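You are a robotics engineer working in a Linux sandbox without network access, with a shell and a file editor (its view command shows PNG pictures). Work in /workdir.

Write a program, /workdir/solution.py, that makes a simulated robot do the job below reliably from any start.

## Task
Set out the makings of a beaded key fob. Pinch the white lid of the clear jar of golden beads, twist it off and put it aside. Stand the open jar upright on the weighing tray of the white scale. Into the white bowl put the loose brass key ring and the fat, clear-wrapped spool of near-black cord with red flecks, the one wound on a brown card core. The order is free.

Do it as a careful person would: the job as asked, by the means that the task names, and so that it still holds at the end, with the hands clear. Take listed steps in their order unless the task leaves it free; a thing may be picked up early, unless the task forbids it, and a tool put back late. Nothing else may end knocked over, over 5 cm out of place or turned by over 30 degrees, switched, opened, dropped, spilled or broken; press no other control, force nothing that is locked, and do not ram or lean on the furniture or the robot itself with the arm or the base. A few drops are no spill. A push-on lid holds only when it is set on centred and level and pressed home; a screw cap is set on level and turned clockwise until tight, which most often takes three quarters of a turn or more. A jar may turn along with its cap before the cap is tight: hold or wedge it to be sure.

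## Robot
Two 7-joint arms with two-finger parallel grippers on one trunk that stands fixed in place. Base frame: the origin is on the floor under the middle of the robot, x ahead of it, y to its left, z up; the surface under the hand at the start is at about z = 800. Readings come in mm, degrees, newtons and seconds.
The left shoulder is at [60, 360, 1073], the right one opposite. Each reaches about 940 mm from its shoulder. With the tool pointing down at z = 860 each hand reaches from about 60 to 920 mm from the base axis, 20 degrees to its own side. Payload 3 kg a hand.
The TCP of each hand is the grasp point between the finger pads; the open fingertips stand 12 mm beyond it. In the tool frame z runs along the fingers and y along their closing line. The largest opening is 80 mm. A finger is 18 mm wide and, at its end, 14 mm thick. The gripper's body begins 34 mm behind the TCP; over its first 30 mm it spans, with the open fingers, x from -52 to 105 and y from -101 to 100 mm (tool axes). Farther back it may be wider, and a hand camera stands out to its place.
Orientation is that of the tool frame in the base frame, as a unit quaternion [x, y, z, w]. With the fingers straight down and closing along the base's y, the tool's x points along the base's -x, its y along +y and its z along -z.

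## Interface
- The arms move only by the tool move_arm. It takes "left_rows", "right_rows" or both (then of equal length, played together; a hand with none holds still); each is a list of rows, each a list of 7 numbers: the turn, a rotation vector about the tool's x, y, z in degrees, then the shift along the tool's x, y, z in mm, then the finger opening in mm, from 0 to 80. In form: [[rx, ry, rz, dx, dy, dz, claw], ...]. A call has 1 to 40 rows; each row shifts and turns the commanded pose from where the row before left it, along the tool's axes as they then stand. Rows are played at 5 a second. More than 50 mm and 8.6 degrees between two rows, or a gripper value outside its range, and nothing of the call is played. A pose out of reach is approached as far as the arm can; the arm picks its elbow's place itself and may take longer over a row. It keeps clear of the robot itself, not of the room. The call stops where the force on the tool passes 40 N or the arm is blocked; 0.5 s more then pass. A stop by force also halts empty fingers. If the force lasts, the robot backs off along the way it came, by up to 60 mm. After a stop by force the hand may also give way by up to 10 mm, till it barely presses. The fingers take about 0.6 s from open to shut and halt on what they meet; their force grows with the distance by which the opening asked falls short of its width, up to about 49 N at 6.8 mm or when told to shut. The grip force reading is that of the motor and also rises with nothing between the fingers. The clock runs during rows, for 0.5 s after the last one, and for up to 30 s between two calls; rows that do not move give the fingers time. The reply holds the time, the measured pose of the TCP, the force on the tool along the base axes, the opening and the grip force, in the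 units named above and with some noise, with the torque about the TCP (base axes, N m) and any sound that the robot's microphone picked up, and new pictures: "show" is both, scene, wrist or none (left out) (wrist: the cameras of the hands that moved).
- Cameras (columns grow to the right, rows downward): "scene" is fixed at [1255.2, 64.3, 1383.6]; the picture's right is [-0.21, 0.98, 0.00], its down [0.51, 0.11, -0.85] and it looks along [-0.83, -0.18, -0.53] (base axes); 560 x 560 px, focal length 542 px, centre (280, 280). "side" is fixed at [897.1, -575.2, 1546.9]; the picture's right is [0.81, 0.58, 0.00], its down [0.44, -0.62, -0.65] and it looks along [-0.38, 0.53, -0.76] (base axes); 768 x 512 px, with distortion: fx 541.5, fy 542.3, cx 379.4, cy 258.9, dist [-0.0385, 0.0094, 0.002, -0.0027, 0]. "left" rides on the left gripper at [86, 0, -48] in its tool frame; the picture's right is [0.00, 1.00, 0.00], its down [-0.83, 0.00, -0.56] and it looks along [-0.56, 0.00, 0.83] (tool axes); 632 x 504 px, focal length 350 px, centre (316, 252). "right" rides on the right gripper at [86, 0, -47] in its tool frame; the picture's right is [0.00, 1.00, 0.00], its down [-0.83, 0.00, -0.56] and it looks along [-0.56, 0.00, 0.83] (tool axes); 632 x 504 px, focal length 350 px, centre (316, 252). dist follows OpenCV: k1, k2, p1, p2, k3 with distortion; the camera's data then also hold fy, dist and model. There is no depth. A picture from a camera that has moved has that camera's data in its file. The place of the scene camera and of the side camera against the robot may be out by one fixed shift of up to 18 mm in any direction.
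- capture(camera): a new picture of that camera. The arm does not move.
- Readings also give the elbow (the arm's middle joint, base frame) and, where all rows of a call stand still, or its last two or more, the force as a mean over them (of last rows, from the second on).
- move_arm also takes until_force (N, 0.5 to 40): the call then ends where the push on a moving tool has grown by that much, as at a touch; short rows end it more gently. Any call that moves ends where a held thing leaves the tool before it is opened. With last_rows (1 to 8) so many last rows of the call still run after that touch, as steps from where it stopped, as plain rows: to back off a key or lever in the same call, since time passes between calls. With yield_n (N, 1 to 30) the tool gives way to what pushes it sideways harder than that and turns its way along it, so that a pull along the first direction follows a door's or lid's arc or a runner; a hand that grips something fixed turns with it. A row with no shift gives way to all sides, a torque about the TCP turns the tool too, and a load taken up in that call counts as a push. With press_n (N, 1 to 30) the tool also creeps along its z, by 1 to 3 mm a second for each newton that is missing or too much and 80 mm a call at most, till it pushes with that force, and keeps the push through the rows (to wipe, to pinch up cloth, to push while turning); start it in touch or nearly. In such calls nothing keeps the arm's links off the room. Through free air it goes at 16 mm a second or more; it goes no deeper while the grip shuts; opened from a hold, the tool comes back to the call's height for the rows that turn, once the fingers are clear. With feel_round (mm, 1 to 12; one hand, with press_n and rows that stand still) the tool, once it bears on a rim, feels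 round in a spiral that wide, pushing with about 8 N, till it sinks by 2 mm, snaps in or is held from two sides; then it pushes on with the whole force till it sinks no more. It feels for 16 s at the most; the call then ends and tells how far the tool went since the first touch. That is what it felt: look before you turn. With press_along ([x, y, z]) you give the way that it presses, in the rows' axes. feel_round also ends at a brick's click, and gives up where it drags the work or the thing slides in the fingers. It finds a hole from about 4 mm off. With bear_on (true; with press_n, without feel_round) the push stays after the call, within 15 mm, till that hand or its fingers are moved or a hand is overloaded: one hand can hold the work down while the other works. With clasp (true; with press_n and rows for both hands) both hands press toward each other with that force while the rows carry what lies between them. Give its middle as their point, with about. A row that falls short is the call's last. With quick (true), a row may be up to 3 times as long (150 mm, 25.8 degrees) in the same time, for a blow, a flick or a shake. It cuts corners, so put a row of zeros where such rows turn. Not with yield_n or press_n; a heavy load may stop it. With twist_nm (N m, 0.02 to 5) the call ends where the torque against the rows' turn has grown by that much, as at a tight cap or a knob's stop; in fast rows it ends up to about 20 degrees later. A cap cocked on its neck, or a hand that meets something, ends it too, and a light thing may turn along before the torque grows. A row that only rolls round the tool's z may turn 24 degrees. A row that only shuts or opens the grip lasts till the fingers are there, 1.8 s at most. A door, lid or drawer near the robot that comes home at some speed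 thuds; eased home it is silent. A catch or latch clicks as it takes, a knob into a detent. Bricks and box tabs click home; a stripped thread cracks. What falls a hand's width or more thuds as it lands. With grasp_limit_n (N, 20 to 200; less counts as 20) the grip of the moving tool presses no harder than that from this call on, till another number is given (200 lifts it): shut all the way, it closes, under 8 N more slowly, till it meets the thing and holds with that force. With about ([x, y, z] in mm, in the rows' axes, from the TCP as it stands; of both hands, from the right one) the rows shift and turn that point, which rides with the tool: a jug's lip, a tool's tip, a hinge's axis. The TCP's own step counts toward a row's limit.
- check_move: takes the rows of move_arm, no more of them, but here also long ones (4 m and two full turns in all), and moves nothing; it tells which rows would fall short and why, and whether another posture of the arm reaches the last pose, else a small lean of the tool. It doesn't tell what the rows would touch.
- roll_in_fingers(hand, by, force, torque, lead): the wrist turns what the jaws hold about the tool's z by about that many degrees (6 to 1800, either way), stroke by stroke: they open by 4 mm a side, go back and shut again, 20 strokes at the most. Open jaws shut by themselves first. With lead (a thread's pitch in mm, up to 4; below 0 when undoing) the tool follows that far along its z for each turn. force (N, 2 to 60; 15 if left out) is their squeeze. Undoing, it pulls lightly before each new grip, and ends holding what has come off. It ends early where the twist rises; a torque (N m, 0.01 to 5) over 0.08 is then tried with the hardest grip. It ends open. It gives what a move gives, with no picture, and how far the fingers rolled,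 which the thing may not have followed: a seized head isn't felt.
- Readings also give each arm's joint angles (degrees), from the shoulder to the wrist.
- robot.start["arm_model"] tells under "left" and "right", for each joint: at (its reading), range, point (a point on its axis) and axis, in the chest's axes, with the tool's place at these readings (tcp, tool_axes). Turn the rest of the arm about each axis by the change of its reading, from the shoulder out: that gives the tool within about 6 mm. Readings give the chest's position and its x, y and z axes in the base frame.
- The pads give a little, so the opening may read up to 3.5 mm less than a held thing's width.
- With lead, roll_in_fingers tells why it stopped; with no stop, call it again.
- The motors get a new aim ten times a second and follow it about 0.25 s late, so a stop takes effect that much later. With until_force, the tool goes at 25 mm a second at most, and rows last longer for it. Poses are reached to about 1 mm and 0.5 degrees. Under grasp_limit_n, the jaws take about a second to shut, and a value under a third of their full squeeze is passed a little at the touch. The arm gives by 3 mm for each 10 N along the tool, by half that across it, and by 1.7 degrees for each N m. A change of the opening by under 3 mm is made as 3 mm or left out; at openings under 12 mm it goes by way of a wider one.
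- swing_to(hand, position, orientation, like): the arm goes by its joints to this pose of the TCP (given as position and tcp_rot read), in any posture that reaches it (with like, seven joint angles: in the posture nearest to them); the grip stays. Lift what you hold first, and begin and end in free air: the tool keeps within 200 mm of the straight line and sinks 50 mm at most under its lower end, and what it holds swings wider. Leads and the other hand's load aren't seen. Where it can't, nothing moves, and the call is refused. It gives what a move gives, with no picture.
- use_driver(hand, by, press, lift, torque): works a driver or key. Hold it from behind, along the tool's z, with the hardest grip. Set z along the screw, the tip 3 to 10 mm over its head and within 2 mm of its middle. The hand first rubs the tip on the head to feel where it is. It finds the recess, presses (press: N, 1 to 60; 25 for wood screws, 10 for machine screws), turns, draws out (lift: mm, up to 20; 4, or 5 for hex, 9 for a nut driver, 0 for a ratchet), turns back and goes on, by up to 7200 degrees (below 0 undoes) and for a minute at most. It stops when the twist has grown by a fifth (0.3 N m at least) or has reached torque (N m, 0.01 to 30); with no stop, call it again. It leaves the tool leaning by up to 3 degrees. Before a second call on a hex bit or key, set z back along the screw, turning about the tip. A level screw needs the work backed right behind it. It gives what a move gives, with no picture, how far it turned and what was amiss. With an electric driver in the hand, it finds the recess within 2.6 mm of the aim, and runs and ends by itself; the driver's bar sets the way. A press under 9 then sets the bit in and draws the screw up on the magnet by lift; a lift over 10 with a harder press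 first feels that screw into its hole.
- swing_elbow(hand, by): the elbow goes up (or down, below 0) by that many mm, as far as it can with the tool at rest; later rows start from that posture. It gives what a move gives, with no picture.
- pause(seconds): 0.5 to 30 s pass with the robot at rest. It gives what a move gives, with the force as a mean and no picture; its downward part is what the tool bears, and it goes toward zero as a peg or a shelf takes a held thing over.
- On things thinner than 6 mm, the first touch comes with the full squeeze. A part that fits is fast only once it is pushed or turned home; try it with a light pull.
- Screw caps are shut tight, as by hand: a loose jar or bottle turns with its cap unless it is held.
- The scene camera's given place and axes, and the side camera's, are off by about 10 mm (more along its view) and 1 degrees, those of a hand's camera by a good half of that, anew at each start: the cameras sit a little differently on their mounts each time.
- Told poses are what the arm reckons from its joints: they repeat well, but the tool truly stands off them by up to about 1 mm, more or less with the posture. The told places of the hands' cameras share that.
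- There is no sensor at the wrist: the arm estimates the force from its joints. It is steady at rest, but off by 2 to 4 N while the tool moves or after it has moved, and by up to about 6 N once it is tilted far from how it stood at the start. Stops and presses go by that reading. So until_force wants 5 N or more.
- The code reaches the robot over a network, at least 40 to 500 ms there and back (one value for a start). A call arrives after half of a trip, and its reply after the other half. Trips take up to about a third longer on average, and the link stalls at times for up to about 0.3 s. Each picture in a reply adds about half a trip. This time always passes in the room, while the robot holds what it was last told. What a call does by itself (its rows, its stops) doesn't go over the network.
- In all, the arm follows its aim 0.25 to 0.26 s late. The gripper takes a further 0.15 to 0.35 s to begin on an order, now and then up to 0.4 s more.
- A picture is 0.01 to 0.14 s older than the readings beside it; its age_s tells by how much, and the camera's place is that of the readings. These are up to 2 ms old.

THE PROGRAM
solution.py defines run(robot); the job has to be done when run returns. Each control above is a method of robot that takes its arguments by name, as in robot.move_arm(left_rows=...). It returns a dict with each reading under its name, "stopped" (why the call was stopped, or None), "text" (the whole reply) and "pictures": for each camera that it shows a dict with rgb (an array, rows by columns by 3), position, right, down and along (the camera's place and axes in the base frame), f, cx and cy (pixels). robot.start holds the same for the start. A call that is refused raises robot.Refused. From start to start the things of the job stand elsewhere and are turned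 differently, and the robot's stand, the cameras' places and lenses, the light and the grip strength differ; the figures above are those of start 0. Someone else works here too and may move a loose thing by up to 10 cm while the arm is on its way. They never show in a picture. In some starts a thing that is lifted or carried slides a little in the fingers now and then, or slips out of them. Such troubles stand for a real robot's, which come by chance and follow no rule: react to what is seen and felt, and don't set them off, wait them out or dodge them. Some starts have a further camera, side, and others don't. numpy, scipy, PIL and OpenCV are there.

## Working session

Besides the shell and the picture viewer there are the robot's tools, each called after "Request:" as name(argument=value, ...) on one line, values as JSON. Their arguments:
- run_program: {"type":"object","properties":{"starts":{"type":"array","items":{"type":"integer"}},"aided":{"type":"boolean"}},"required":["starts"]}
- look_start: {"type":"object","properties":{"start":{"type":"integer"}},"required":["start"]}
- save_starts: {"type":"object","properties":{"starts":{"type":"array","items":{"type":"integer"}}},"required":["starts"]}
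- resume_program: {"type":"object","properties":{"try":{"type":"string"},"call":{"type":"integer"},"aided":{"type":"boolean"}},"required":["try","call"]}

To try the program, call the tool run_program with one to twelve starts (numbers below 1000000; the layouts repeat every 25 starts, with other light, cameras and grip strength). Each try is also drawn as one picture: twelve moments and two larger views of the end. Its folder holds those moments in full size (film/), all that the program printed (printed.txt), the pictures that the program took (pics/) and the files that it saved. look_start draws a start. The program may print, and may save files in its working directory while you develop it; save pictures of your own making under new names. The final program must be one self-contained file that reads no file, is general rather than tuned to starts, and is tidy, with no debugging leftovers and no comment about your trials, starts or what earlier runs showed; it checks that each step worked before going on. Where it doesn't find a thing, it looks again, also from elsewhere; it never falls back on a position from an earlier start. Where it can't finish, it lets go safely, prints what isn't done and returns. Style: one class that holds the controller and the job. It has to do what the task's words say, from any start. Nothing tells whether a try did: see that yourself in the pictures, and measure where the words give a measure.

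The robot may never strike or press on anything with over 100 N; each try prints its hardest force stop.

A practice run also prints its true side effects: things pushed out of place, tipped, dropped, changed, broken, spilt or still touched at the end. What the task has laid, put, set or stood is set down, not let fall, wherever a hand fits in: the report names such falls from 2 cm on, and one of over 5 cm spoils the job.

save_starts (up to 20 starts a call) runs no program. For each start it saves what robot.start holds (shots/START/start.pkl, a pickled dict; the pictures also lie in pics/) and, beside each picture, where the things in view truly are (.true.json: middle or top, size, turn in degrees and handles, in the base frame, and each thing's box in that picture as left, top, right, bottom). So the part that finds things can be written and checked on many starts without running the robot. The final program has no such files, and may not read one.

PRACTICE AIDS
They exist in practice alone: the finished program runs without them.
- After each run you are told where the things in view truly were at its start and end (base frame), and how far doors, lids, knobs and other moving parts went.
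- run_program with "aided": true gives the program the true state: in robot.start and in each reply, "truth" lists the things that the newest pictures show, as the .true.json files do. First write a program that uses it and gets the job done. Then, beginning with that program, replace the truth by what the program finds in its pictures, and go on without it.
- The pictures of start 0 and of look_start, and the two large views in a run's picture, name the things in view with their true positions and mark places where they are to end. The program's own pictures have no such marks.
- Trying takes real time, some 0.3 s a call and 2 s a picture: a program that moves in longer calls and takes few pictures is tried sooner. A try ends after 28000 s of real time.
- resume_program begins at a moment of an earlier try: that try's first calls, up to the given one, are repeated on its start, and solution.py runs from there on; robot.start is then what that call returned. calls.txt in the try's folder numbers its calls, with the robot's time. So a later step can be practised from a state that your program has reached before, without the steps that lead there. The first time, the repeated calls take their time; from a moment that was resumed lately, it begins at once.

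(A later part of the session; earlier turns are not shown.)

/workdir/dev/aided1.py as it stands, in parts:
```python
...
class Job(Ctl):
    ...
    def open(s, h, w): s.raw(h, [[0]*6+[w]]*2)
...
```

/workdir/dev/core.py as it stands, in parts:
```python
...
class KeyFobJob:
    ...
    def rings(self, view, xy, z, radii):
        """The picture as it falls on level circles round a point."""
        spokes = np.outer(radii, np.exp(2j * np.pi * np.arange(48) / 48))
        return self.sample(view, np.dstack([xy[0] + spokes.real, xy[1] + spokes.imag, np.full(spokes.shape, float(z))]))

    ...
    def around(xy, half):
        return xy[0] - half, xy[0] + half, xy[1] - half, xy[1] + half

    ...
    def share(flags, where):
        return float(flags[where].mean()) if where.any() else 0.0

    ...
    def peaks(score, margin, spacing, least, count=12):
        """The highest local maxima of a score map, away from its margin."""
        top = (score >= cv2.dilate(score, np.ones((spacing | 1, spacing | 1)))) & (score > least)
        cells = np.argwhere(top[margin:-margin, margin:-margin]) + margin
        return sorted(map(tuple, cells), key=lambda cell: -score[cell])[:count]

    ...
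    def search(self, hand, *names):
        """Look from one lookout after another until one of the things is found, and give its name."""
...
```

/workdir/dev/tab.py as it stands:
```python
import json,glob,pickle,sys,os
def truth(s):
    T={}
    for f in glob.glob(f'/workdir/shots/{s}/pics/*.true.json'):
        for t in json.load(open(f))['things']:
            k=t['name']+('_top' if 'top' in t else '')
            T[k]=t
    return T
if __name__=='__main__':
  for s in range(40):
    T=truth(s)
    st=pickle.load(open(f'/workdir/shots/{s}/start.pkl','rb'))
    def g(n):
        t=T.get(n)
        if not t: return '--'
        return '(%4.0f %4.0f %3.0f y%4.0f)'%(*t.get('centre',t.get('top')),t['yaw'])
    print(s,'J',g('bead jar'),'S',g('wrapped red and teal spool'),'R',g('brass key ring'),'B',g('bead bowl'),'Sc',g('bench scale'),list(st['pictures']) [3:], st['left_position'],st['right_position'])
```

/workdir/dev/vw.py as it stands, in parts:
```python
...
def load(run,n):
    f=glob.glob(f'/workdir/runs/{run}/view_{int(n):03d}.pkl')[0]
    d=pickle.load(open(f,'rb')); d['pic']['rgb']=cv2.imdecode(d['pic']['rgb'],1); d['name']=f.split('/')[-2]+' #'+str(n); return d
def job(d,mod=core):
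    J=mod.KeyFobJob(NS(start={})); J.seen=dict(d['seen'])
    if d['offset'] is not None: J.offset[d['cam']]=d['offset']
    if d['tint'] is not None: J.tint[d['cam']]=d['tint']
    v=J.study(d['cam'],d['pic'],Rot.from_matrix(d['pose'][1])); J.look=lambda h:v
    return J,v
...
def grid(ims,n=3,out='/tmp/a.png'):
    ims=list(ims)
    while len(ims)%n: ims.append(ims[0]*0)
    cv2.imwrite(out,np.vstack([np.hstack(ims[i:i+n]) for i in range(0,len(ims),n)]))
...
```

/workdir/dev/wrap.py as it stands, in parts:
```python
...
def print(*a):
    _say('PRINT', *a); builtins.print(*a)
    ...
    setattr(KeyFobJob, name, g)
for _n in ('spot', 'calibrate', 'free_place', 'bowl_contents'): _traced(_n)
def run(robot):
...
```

View /tmp/a.png

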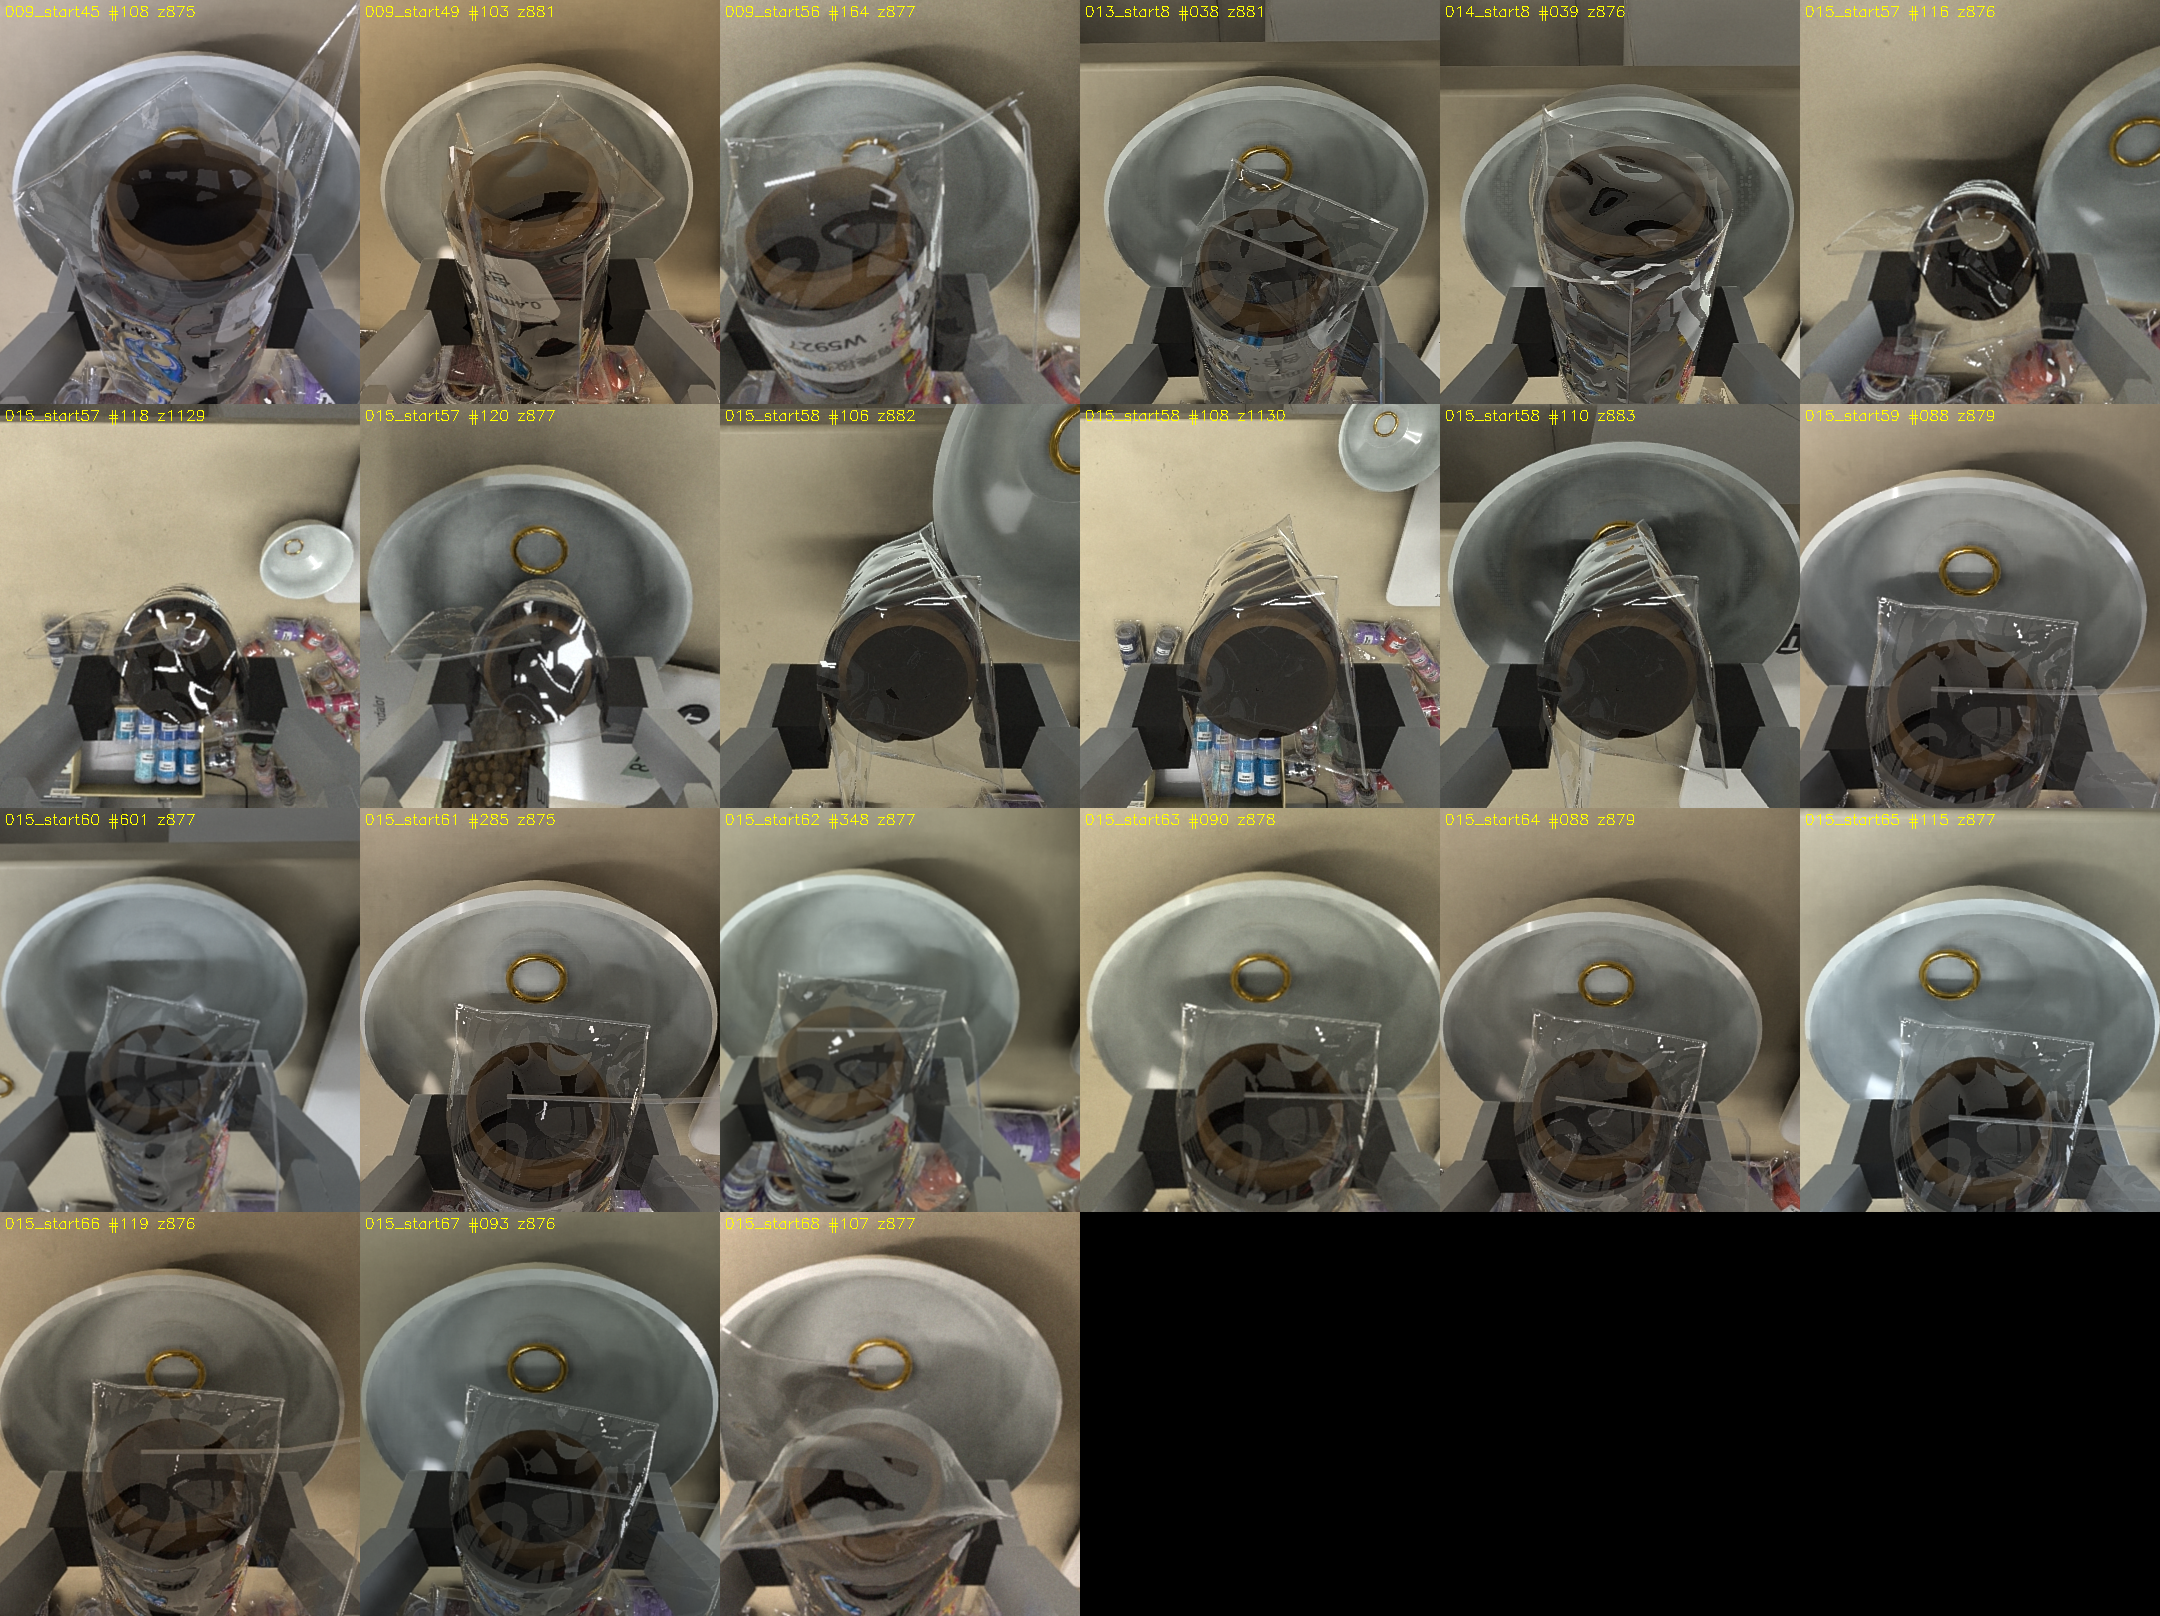

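```bash
cd /workdir/dev; python3 - <<'E'
from tab import truth
T=truth(10)
for k,v in T.items(): print(k, {a:b for a,b in v.items() if a not in('box','name')} if any(w in k for w in('ring','teal spool','bowl','jar','lid','scale','cap')) else '')
E
grep -h "put_spool_in_bowl.lay_in_bowl.lower" ../runs/015_*/log.txt | cut -c1-150
cat > c3.py <<'E'
from vw import *
import re
ims=[]
for f in sorted(glob.glob('/workdir/runs/015_*/log.txt')+glob.glob('/workdir/runs/009_*/log.txt')):
    run=f.split('/')[-2]; last=None; got=None
    for l in open(f):
        m=re.match(r'#(\d+) look',l)
        if m: last=m.group(1)
        if 'bowl_contents' in l: got=(last,re.findall(r'\d\.\d{0,3}',l))
    if got:
        d=load(run,got[0]); im=d['pic']['rgb'][...,::-1].copy()[40:400,130:500]; cv2.putText(im,d['name']+str(got[1]),(4,16),0,0.45,(0,255,255),1); ims.append(im)
grid(ims,5)
E
python3 c3.py
```

```text
bead jar {'centre': [613.0, -125.0, 846.0], 'size': [60.0, 60.0, 93.0], 'yaw': -131.0, 'tilt': 0, 'foot_top_z': [800.0, 893.0]}
wrapped red and teal spool {'centre': [761.0, -231.0, 818.0], 'size': [56.0, 37.0, 90.0], 'yaw': -90.0, 'tilt': 90, 'foot_top_z': [800.0, 837.0]}
bead bowl_top {'top': [627.0, 121.0, 807.0], 'size': [47.0, 47.0], 'yaw': -90.0}
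brass key ring {'centre': [745.0, 11.0, 802.0], 'size': [25.0, 25.0, 3.0], 'yaw': 39.0, 'tilt': 0, 'foot_top_z': [800.0, 803.0]}
bench scale pan_top {'top': [728.0, 290.0, 818.0], 'size': [146.0, 140.0], 'yaw': -90.0}
bead jar lid {'centre': [613.0, -125.0, 889.0], 'size': [51.0, 51.0, 15.0], 'yaw': -131.0, 'tilt': 0, 'foot_top_z': [881.0, 896.0]}
bench scale tare button {'centre': [624.0, 235.0, 819.0], 'handles': [[624.0, 235.0, 821.0]], 'moves': 'slides', 'axis': [0.0, 0.0, -1.0], 'now': -0.0, 'shut_open': [0.0, 2.0]}
bead bowl {'centre': [627.0, 121.0, 823.0], 'size': [110.0, 107.0, 46.0], 'yaw': -90.0, 'tilt': 0, 'foot_top_z': [800.0, 846.0]}
bench scale {'centre': [710.0, 290.0, 809.0], 'size': [170.0, 220.0, 18.0], 'yaw': -90.0, 'tilt': 0, 'foot_top_z': [800.0, 818.0]}
#122 275.5 r put_spool_in_bowl.lay_in_bowl.lower 24 [681.2, 132.3, 876.3] [-3, -1, 107] F [-0.9, 1.0, -0.7] o 35.3 47.5 stopped in row 2 (right hand):
#123 276.9 r put_spool_in_bowl.lay_in_bowl.lower 24 [681.4, 132.2, 876.1] [-3, -1, 107] F [-1.4, -0.3, -0.1] o 35.3 47.4 stopped in row 3 (right hand)
#111 231.1 r put_spool_in_bowl.lay_in_bowl.lower 24 [532.0, 109.9, 880.0] [0, 0, 0] F [1.0, 0.4, 0.0] o 35.5 46.0 stopped in row 3 (right hand): the f
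#112 232.3 r put_spool_in_bowl.lay_in_bowl.lower 24 [532.2, 110.0, 880.0] [0, 0, 0] F [0.5, 1.2, 0.5] o 35.5 46.2 stopped in row 2 (right hand): the f
#89 176.2 r put_spool_in_bowl.lay_in_bowl.lower 25 [672.9, 31.7, 835.8] [0, 0, 0] F [-0.3, -0.6, 1.6] o 36.0 43.3 stopped in row 18 (right hand): the 
#602 977.8 r put_spool_in_bowl.lay_in_bowl.lower 24 [624.7, 124.2, 836.2] [0, 0, 0] F [-1.3, -0.2, -1.5] o 35.8 47.9 stopped in row 20 (right hand): t
#286 424.8 r put_spool_in_bowl.lay_in_bowl.lower 24 [703.9, 73.3, 835.6] [0, 0, 0] F [-0.2, 0.2, 1.6] o 35.9 43.8 stopped in row 18 (right hand): the 
#349 554.4 r put_spool_in_bowl.lay_in_bowl.lower 24 [701.1, 1.1, 836.6] [0, 0, 0] F [-1.3, -0.2, 2.7] o 35.7 47.2 stopped in row 16 (right hand): the 
#91 175.8 r put_spool_in_bowl.lay_in_bowl.lower 24 [550.6, -3.1, 836.3] [0, 0, 0] F [-3.3, 1.7, 1.7] o 36.1 44.9 stopped in row 16 (right hand): the f
#89 174.9 r put_spool_in_bowl.lay_in_bowl.lower 24 [654.8, 7.5, 838.3] [0, 0, 0] F [-0.8, 2.2, 0.9] o 35.6 49.2 stopped in row 16 (right hand): the fo
#116 230.7 r put_spool_in_bowl.lay_in_bowl.lower 24 [643.7, 32.7, 836.9] [0, 0, 0] F [0.5, -0.8, 0.0] o 35.7 50.2 stopped in row 18 (right hand): the 
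#120 235.2 r put_spool_in_bowl.lay_in_bowl.lower 24 [680.2, -19.4, 836.2] [0, 0, 0] F [-1.7, -1.0, 1.5] o 36.0 38.4 stopped in row 17 (right hand): th
#94 199.7 r put_spool_in_bowl.lay_in_bowl.lower 24 [565.7, 59.5, 837.4] [0, 0, 0] F [0.9, -1.0, 2.9] o 36.6 38.3 stopped in row 15 (right hand): the f
#108 201.6 r put_spool_in_bowl.lay_in_bowl.lower 24 [651.3, -5.1, 854.7] [0, 0, 0] F [-0.5, 0.0, 0.9] o 35.5 49.4 stopped in row 7 (right hand): the f
#109 202.7 r put_spool_in_bowl.lay_in_bowl.lower 20 [651.7, -5.4, 854.6] [0, 0, -1] F [-0.4, 0.2, 1.5] o 35.5 49.1 stopped in row 3 (right hand): the 
```

View /tmp/a.png

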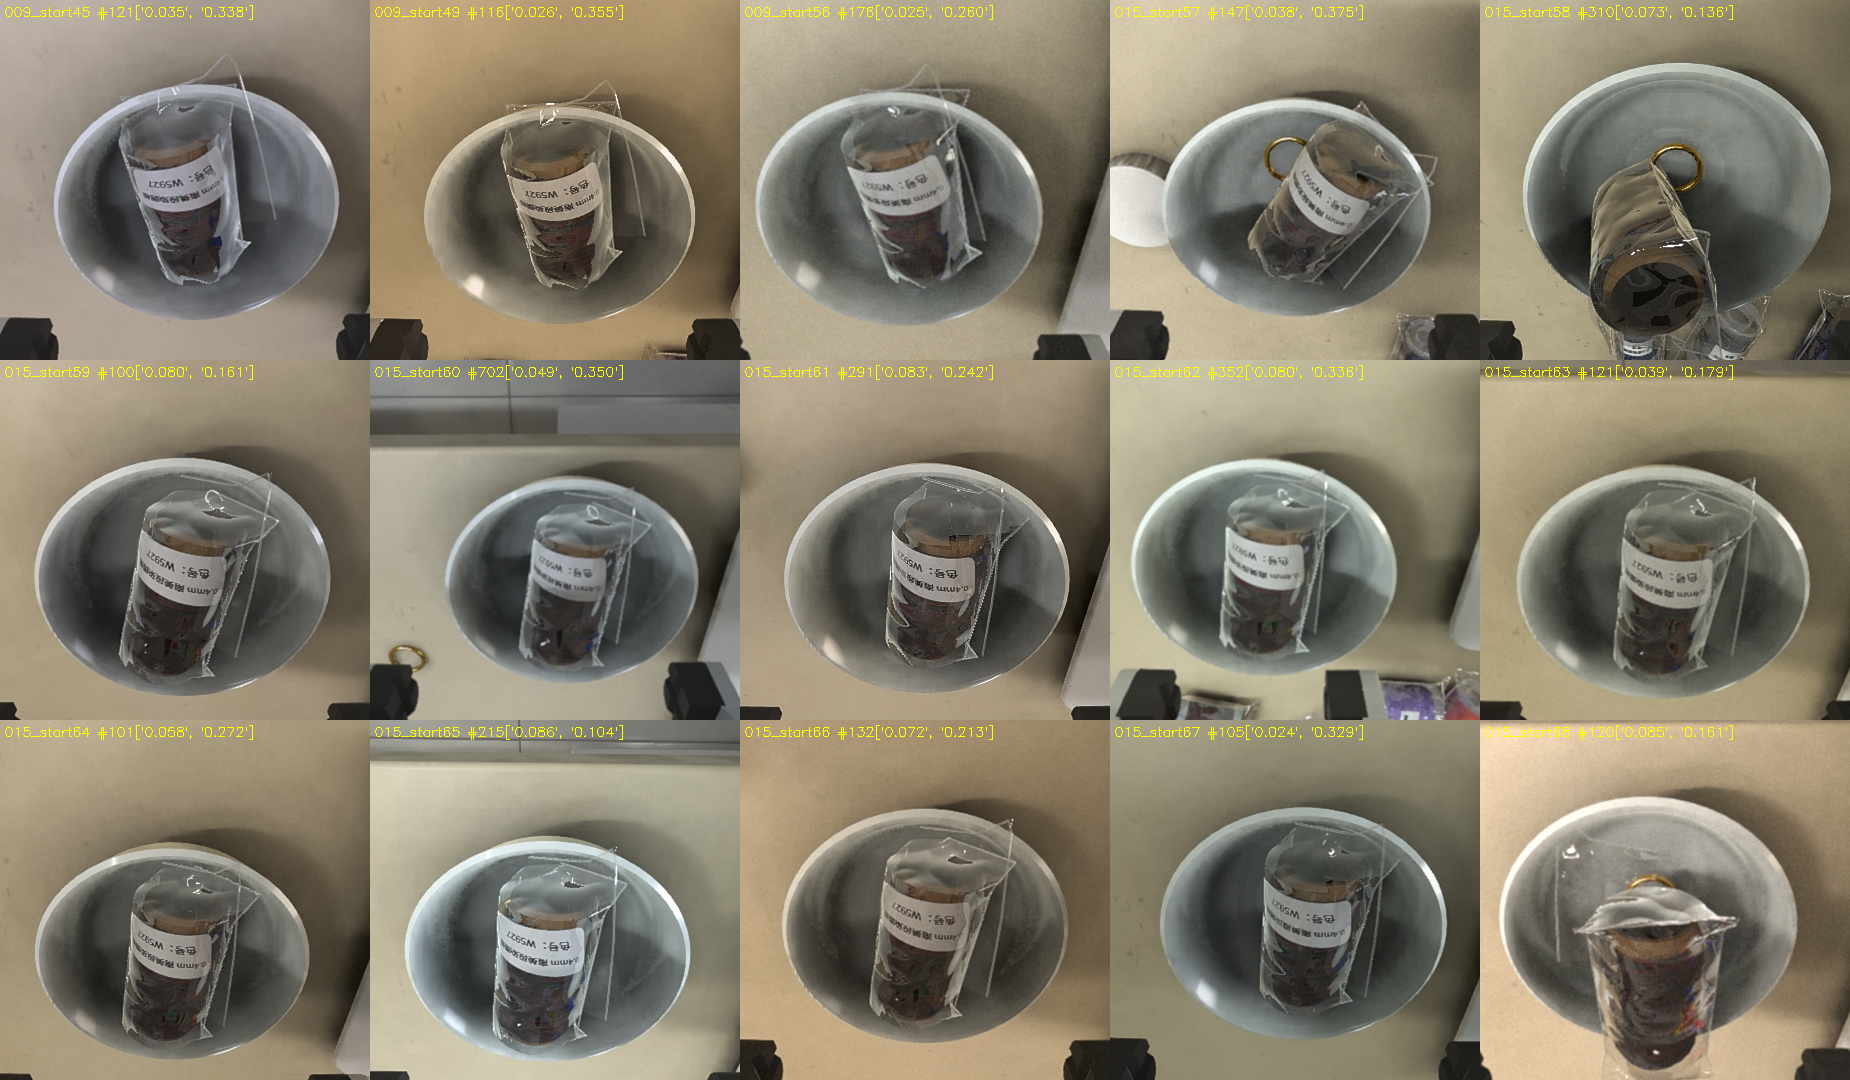

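```bash
cd /workdir/dev; for r in 009_start45 009_start49 009_start56 010_start45 013_start8 014_start8; do echo == $r; grep -h "put_spool_in_bowl\|'spool'\] -> {" ../runs/$r/log.txt | cut -c1-175 | tail -8; done; ls ../runs/009_start45 | grep -v view_; python3 vw.py 009_start45:104 015_start61:281 015_start63:86 2>&1 | tail -1; ls ../runs/015_start63/view* | tail -22 | tr '\n' ' '
```

```text
== 009_start45
      spot ['right', 'spool'] -> {'xy': [668.0, -288.0], 'z': 836.0, 'yaw': 0.0, 'upright': False, 'merit': 2.02} 
      spot ['right', 'spool'] -> {'xy': [676.0, -292.0], 'z': 836.0, 'yaw': 0.0, 'upright': False, 'merit': 2.01} 
      spot ['right', 'spool'] -> {'xy': [680.0, -289.0], 'z': 836.0, 'yaw': 5.0, 'upright': False, 'merit': 1.68} 
#102 175.9 r put_spool_in_bowl.lower.move 1 [679.6, -288.0, 896.7] [0, 0, 5] F [-1.5, 0.5, 0.8] o 66.0 0.0 
#103 179.8 r achieve.put_spool_in_bowl.lower 17 [680.5, -290.0, 818.8] [0, 0, 5] F [-1.9, -0.3, 1.4] o 66.0 0.1 
#104 181.7 r put_spool_in_bowl.grip.fingers 2 [681.3, -289.7, 822.5] [0, 0, 5] F [-1.4, -0.1, 6.9] o 35.9 44.2 
#109 189.3 r put_spool_in_bowl.lay_in_bowl.lower 18 [592.9, 45.4, 848.6] [0, 0, 0] F [-0.9, -0.3, 1.6] o 35.9 43.9 stopped in row 7 (right hand): the force on the tool changed
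#110 190.6 r put_spool_in_bowl.lay_in_bowl.lower 13 [593.6, 46.0, 848.3] [0, 0, 0] F [-0.3, 0.2, 1.6] o 35.9 43.4 stopped in row 4 (right hand): the force on the tool changed 
== 009_start49
      spot ['right', 'spool'] -> {'xy': [736.0, -360.0], 'z': 836.0, 'yaw': -10.0, 'upright': False, 'merit': 2.09} 
      spot ['right', 'spool'] -> {'xy': [737.0, -365.0], 'z': 836.0, 'yaw': -10.0, 'upright': False, 'merit': 1.97} 
#97 225.0 r put_spool_in_bowl.lower.move 1 [737.1, -364.8, 897.5] [0, 0, -10] F [1.5, 0.4, 0.3] o 66.0 0.0 
#98 229.7 r achieve.put_spool_in_bowl.lower 17 [737.6, -365.6, 824.6] [0, 0, -10] F [1.7, 0.4, 1.4] o 66.0 0.0 stopped in row 17 (right hand): the force on the tool changed by
#99 231.5 r achieve.put_spool_in_bowl.lower 3 [737.3, -364.6, 824.6] [0, 0, -10] F [2.7, 0.7, 2.2] o 66.0 0.2 stopped in row 3 (right hand): the force on the tool changed by a
#100 233.9 r put_spool_in_bowl.grip.fingers 2 [737.0, -364.2, 824.6] [0, 0, -10] F [2.4, 0.7, 1.6] o 36.5 36.4 
#104 243.9 r put_spool_in_bowl.lay_in_bowl.lower 19 [670.0, 49.6, 849.6] [0, 0, 0] F [1.2, 0.4, 0.7] o 36.4 35.7 stopped in row 11 (right hand): the force on the tool changed 
#105 246.0 r put_spool_in_bowl.lay_in_bowl.lower 12 [671.0, 48.4, 848.6] [0, 0, 0] F [2.5, 0.5, 0.3] o 36.4 36.1 stopped in row 5 (right hand): the force on the tool changed b
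== 009_start56
      spot ['right', 'spool'] -> {'xy': [674.0, -296.0], 'z': 836.0, 'yaw': 0.0, 'upright': False, 'merit': 2.0} 
      spot ['right', 'spool'] -> {'xy': [678.0, -286.0], 'z': 836.0, 'yaw': 0.0, 'upright': False, 'merit': 2.0} 
      spot ['right', 'spool'] -> {'xy': [678.0, -292.0], 'z': 836.0, 'yaw': -5.0, 'upright': False, 'merit': 1.78} 
#159 269.6 r put_spool_in_bowl.lower.move 1 [677.8, -291.8, 896.9] [0, 0, -5] F [-0.8, 0.2, 0.2] o 66.0 0.0 
#160 273.7 r achieve.put_spool_in_bowl.lower 17 [677.5, -291.8, 819.3] [0, 0, -5] F [0.2, -0.1, 2.0] o 66.0 0.1 
#161 275.9 r put_spool_in_bowl.grip.fingers 2 [677.4, -291.8, 819.3] [0, 0, -5] F [0.2, 0.0, 1.9] o 36.7 35.7 
#165 285.5 r put_spool_in_bowl.lay_in_bowl.lower 19 [603.3, 63.2, 831.9] [0, 0, 0] F [-0.9, -1.1, 2.0] o 36.4 35.6 stopped in row 17 (right hand): the force on the tool change
== 010_start45
== 013_start8
      spot ['right', 'spool'] -> {'xy': [611.07, -133.74], 'z': 868.0, 'yaw': 0.0, 'upright': True} 
      spot ['right', 'spool'] -> {'xy': [610.11, -134.87], 'z': 868.0, 'yaw': 0.0, 'upright': True} 
      spot ['right', 'spool'] -> {'xy': [569.03, -52.35], 'z': 868.0, 'yaw': -50.0, 'upright': False, 'merit': 2.06} 
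      spot ['right', 'spool'] -> {'xy': [570.62, -61.17], 'z': 868.0, 'yaw': -55.0, 'upright': False, 'merit': 1.71} 
#33 198.2 r put_spool_in_bowl.lower.move 1 [570.6, -61.4, 927.2] [0, 0, -55] F [-0.3, 0.2, -0.2] o 80.0 0.2 
#34 203.7 r achieve.put_spool_in_bowl.lower 23 [571.0, -61.0, 823.0] [1, 0, -55] F [0.2, -0.3, 0.2] o 80.0 0.0 stopped in row 23 (right hand): the force on the tool changed by
#35 205.2 r put_spool_in_bowl.grip.fingers 2 [570.7, -61.3, 823.1] [0, 0, -55] F [0.2, -0.2, 0.4] o 35.6 47.7 
#39 213.8 r put_spool_in_bowl.lay_in_bowl.lower 24 [577.2, 46.6, 838.0] [0, 0, 0] F [-1.7, -0.1, 1.8] o 35.6 47.5 stopped in row 20 (right hand): the force on the tool changed
== 014_start8
      spot ['right', 'spool'] -> {'xy': [611.05, -133.43], 'z': 868.0, 'yaw': 0.0, 'upright': True} 
      spot ['right', 'spool'] -> {'xy': [609.97, -135.51], 'z': 868.0, 'yaw': 0.0, 'upright': True} 
      spot ['right', 'spool'] -> {'xy': [601.12, -104.15], 'z': 868.0, 'yaw': 80.0, 'upright': False, 'merit': 1.9} 
      spot ['right', 'spool'] -> {'xy': [596.25, -93.3], 'z': 868.0, 'yaw': 80.0, 'upright': False, 'merit': 1.83} 
#34 191.9 r put_spool_in_bowl.lower.move 1 [597.4, -94.2, 928.9] [0, 0, 80] F [-0.3, 0.4, 0.3] o 80.0 0.1 
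#35 197.3 r achieve.put_spool_in_bowl.lower 24 [595.4, -93.5, 819.6] [0, 0, 80] F [-0.2, -0.4, 1.2] o 80.0 0.0 
#36 198.9 r put_spool_in_bowl.grip.fingers 2 [595.4, -93.5, 819.5] [0, 0, 80] F [-0.3, -0.4, 1.1] o 35.9 47.8 
#40 207.1 r put_spool_in_bowl.lay_in_bowl.lower 24 [569.2, 50.0, 838.9] [0, 0, 0] F [0.0, 0.1, 2.2] o 35.8 47.7 stopped in row 15 (right hand): the force on the tool changed b
calls.txt
film
film.png
log.txt
pics
printed.txt
solution.py
IndexError: list index out of range
../runs/015_start63/view_061.pkl ../runs/015_start63/view_064.pkl ../runs/015_start63/view_066.pkl ../runs/015_start63/view_068.pkl ../runs/015_start63/view_074.pkl ../runs/015_start63/view_078.pkl ../runs/015_start63/view_080.pkl ../runs/015_start63/view_082.pkl ../runs/015_start63/view_084.pkl ../runs/015_start63/view_090.pkl ../runs/015_start63/view_094.pkl ../runs/015_start63/view_096.pkl ../runs/015_start63/view_099.pkl ../runs/015_start63/view_102.pkl ../runs/015_start63/view_104.pkl ../runs/015_start63/view_106.pkl ../runs/015_start63/view_108.pkl ../runs/015_start63/view_110.pkl ../runs/015_start63/view_112.pkl ../runs/015_start63/view_114.pkl ../runs/015_start63/view_116.pkl ../runs/015_start63/view_121.pkl 
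```

```bash
cd /workdir/dev; cp core.py core_v15.py; cat > c4.py <<'E'
from vw import *
import re
# bowl-content features, and ring features on the missed view
rows=[]
for f in sorted(glob.glob('/workdir/runs/015_*/log.txt')+glob.glob('/workdir/runs/009_*/log.txt')):
    run=f.split('/')[-2]; last=None; xy=None; n=0; out=[]
    for l in open(f):
        m=re.match(r'#(\d+) look',l)
        if m: last=m.group(1)
        m=re.search(r"'bowl'\] -> \{'xy': \[([-\d.]+), ([-\d.]+)",l)
        if m: xy=np.array([float(m.group(1)),float(m.group(2))])
        if 'bowl_contents' in l and last not in [o[0] for o in out]:
            d=load(run,last); J,v=job(d)
            p=J.plan(v,830,J.around(xy,44),1.0); ins=(np.linalg.norm(p.xy-xy,axis=-1)<44)&p.seen
            wall=J.rings(v,xy,846,[46,50])
            red=p.red>np.median(wall.red)+0.07
            g=cv2.morphologyEx(p.light.copy(),cv2.MORPH_GRADIENT,np.ones((3,3)))>0.15
            c=p.xy[red&ins].mean(0)-xy if (red&ins).any() else 0
            out.append((last,round(J.share(red,ins),2),round(J.share(g,ins),2),np.round(c).astype(int).tolist()))
    print(run,out[:5],out[-1])
E
python3 c4.py; python3 - <<'E'
import sys; sys.path.insert(0,'/workdir/dev')
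from vw import *
d=load('015_start65',67); J,v=job(d); xy0=d['seen']['ring'].xy; print(xy0)
z=802;step=1.0; margin=20
plan=J.plan(v,z,J.around(xy0,30),step,20)
r = np.hypot(*np.mgrid[-margin:margin + 1, -margin:margin + 1]) * step
wire, rest = np.abs(r - 11) < 2, (r < 6) | ((r > 16) & (r < 20))
score = cv2.filter2D(np.clip(-plan.blue, -0.3, 0.5) * plan.seen, -1, wire / wire.sum() - rest / rest.sum())
for cell in J.peaks(score,margin,margin,0.05):
    xy=plan.xy[cell]; metal, hole, beyond = (J.rings(v, xy, z, radii) for radii in ([9.5, 11, 12.5], [2, 5], [18]))
    blue, red = np.median(hole.blue), np.median(hole.red)
    plain = (np.abs(beyond.blue - blue) < 0.08) & (np.abs(beyond.red - red) < 0.06)
    print(xy,score[cell],blue,red,plain.mean(),np.std(hole.light),np.median(hole.light)-np.median(beyond.light),metal.seen.mean(),np.mean(metal.blue.min(0) < blue - 0.1))
E
```

```text
009_start45 [('82', 0.0, 0.09, 0), ('97', 0.03, 0.12, [-12, -2]), ('113', 0.15, 0.6, [10, -2]), ('121', 0.15, 0.6, [11, -2])] ('121', 0.15, 0.6, [11, -2])
009_start49 [('63', 0.0, 0.08, 0), ('78', 0.03, 0.13, [-11, -1]), ('92', 0.03, 0.13, [-10, -1]), ('108', 0.12, 0.61, [8, 3]), ('116', 0.11, 0.63, [8, 3])] ('116', 0.11, 0.63, [8, 3])
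009_start56 [('139', 0.0, 0.04, 0), ('154', 0.03, 0.12, [-12, 2]), ('168', 0.15, 0.58, [9, 5]), ('176', 0.16, 0.58, [9, 5])] ('176', 0.16, 0.58, [9, 5])
015_start57 [('75', 0.0, 0.11, 0), ('91', 0.02, 0.13, [-12, -4]), ('106', 0.02, 0.13, [-11, -4]), ('139', 0.18, 0.61, [-2, 7]), ('147', 0.19, 0.62, [-2, 7])] ('147', 0.19, 0.62, [-2, 7])
015_start58 [('65', 0.0, 0.06, 0), ('80', 0.03, 0.14, [-13, 0]), ('94', 0.03, 0.13, [-13, 0]), ('128', 0.34, 0.43, [13, -12]), ('136', 0.33, 0.42, [14, -12])] ('310', 0.34, 0.43, [13, -12])
015_start59 [('63', 0.0, 0.04, 0), ('78', 0.04, 0.13, [-12, 0]), ('92', 0.17, 0.6, [18, -3]), ('100', 0.17, 0.61, [18, -3])] ('100', 0.17, 0.61, [18, -3])
015_start60 [('342', 0.0, 0.09, 0), ('396', 0.0, 0.07, 0), ('447', 0.0, 0.08, 0), ('497', 0.0, 0.08, 0), ('523', 0.0, 0.14, 0)] ('702', 0.04, 0.58, [19, -3])
015_start61 [('259', 0.0, 0.04, 0), ('275', 0.03, 0.12, [-13, -1]), ('289', 0.17, 0.58, [15, 5]), ('291', 0.17, 0.58, [15, 6])] ('291', 0.17, 0.58, [15, 6])
015_start62 [('267', 0.0, 0.06, 0), ('276', 0.0, 0.06, 0), ('288', 0.0, 0.06, 0), ('300', 0.0, 0.06, 0), ('313', 0.0, 0.06, 0)] ('352', 0.09, 0.6, [17, -1])
015_start63 [('64', 0.0, 0.04, 0), ('78', 0.03, 0.13, [-10, -2]), ('94', 0.13, 0.56, [17, -3]), ('102', 0.14, 0.59, [17, 1]), ('104', 0.13, 0.59, [17, -3])] ('121', 0.14, 0.58, [17, 1])
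015_start64 [('63', 0.0, 0.05, 0), ('78', 0.03, 0.13, [-14, 1]), ('92', 0.15, 0.61, [18, 0]), ('101', 0.15, 0.62, [18, 0])] ('101', 0.15, 0.62, [18, 0])
015_start65 [('63', 0.0, 0.03, 0), ('88', 0.0, 0.06, [12, 21]), ('105', 0.04, 0.12, [-17, -10]), ('119', 0.12, 0.55, [17, -8]), ('137', 0.12, 0.57, [17, -8])] ('215', 0.12, 0.57, [17, -8])
015_start66 [('93', 0.0, 0.07, 0), ('107', 0.03, 0.1, [-8, 2]), ('109', 0.03, 0.1, [-9, 1]), ('123', 0.14, 0.64, [19, -2]), ('132', 0.14, 0.65, [19, -2])] ('132', 0.14, 0.65, [19, -2])
015_start67 [('68', 0.0, 0.06, 0), ('83', 0.03, 0.14, [-10, -1]), ('97', 0.16, 0.59, [16, 3]), ('105', 0.17, 0.59, [15, 3])] ('105', 0.17, 0.59, [15, 3])
015_start68 [('68', 0.0, 0.07, 0), ('82', 0.03, 0.12, [-11, 0]), ('97', 0.04, 0.11, [-11, 1]), ('112', 0.28, 0.57, [20, 0]), ('120', 0.27, 0.57, [20, 1])] ('120', 0.27, 0.57, [20, 1])
[614. -70.]
[618. -68.] 0.40658075 -0.02549276 0.009625208 1.0 0.057714958 -0.30509043 1.0 1.0
[626. -50.] 0.06818809 -0.030641817 0.009508939 0.9166666666666666 0.10330079 -0.057560444 0.9097222222222222 0.22916666666666666
[612. -87.] 0.056781135 -0.024927836 0.006584398 0.9583333333333334 0.08088856 -0.17157269 1.0 0.20833333333333334
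[598. -70.] 0.050687592 0.008996554 -0.0024240296 0.8958333333333334 0.022768255 0.0750165 1.0 0.20833333333333334
```

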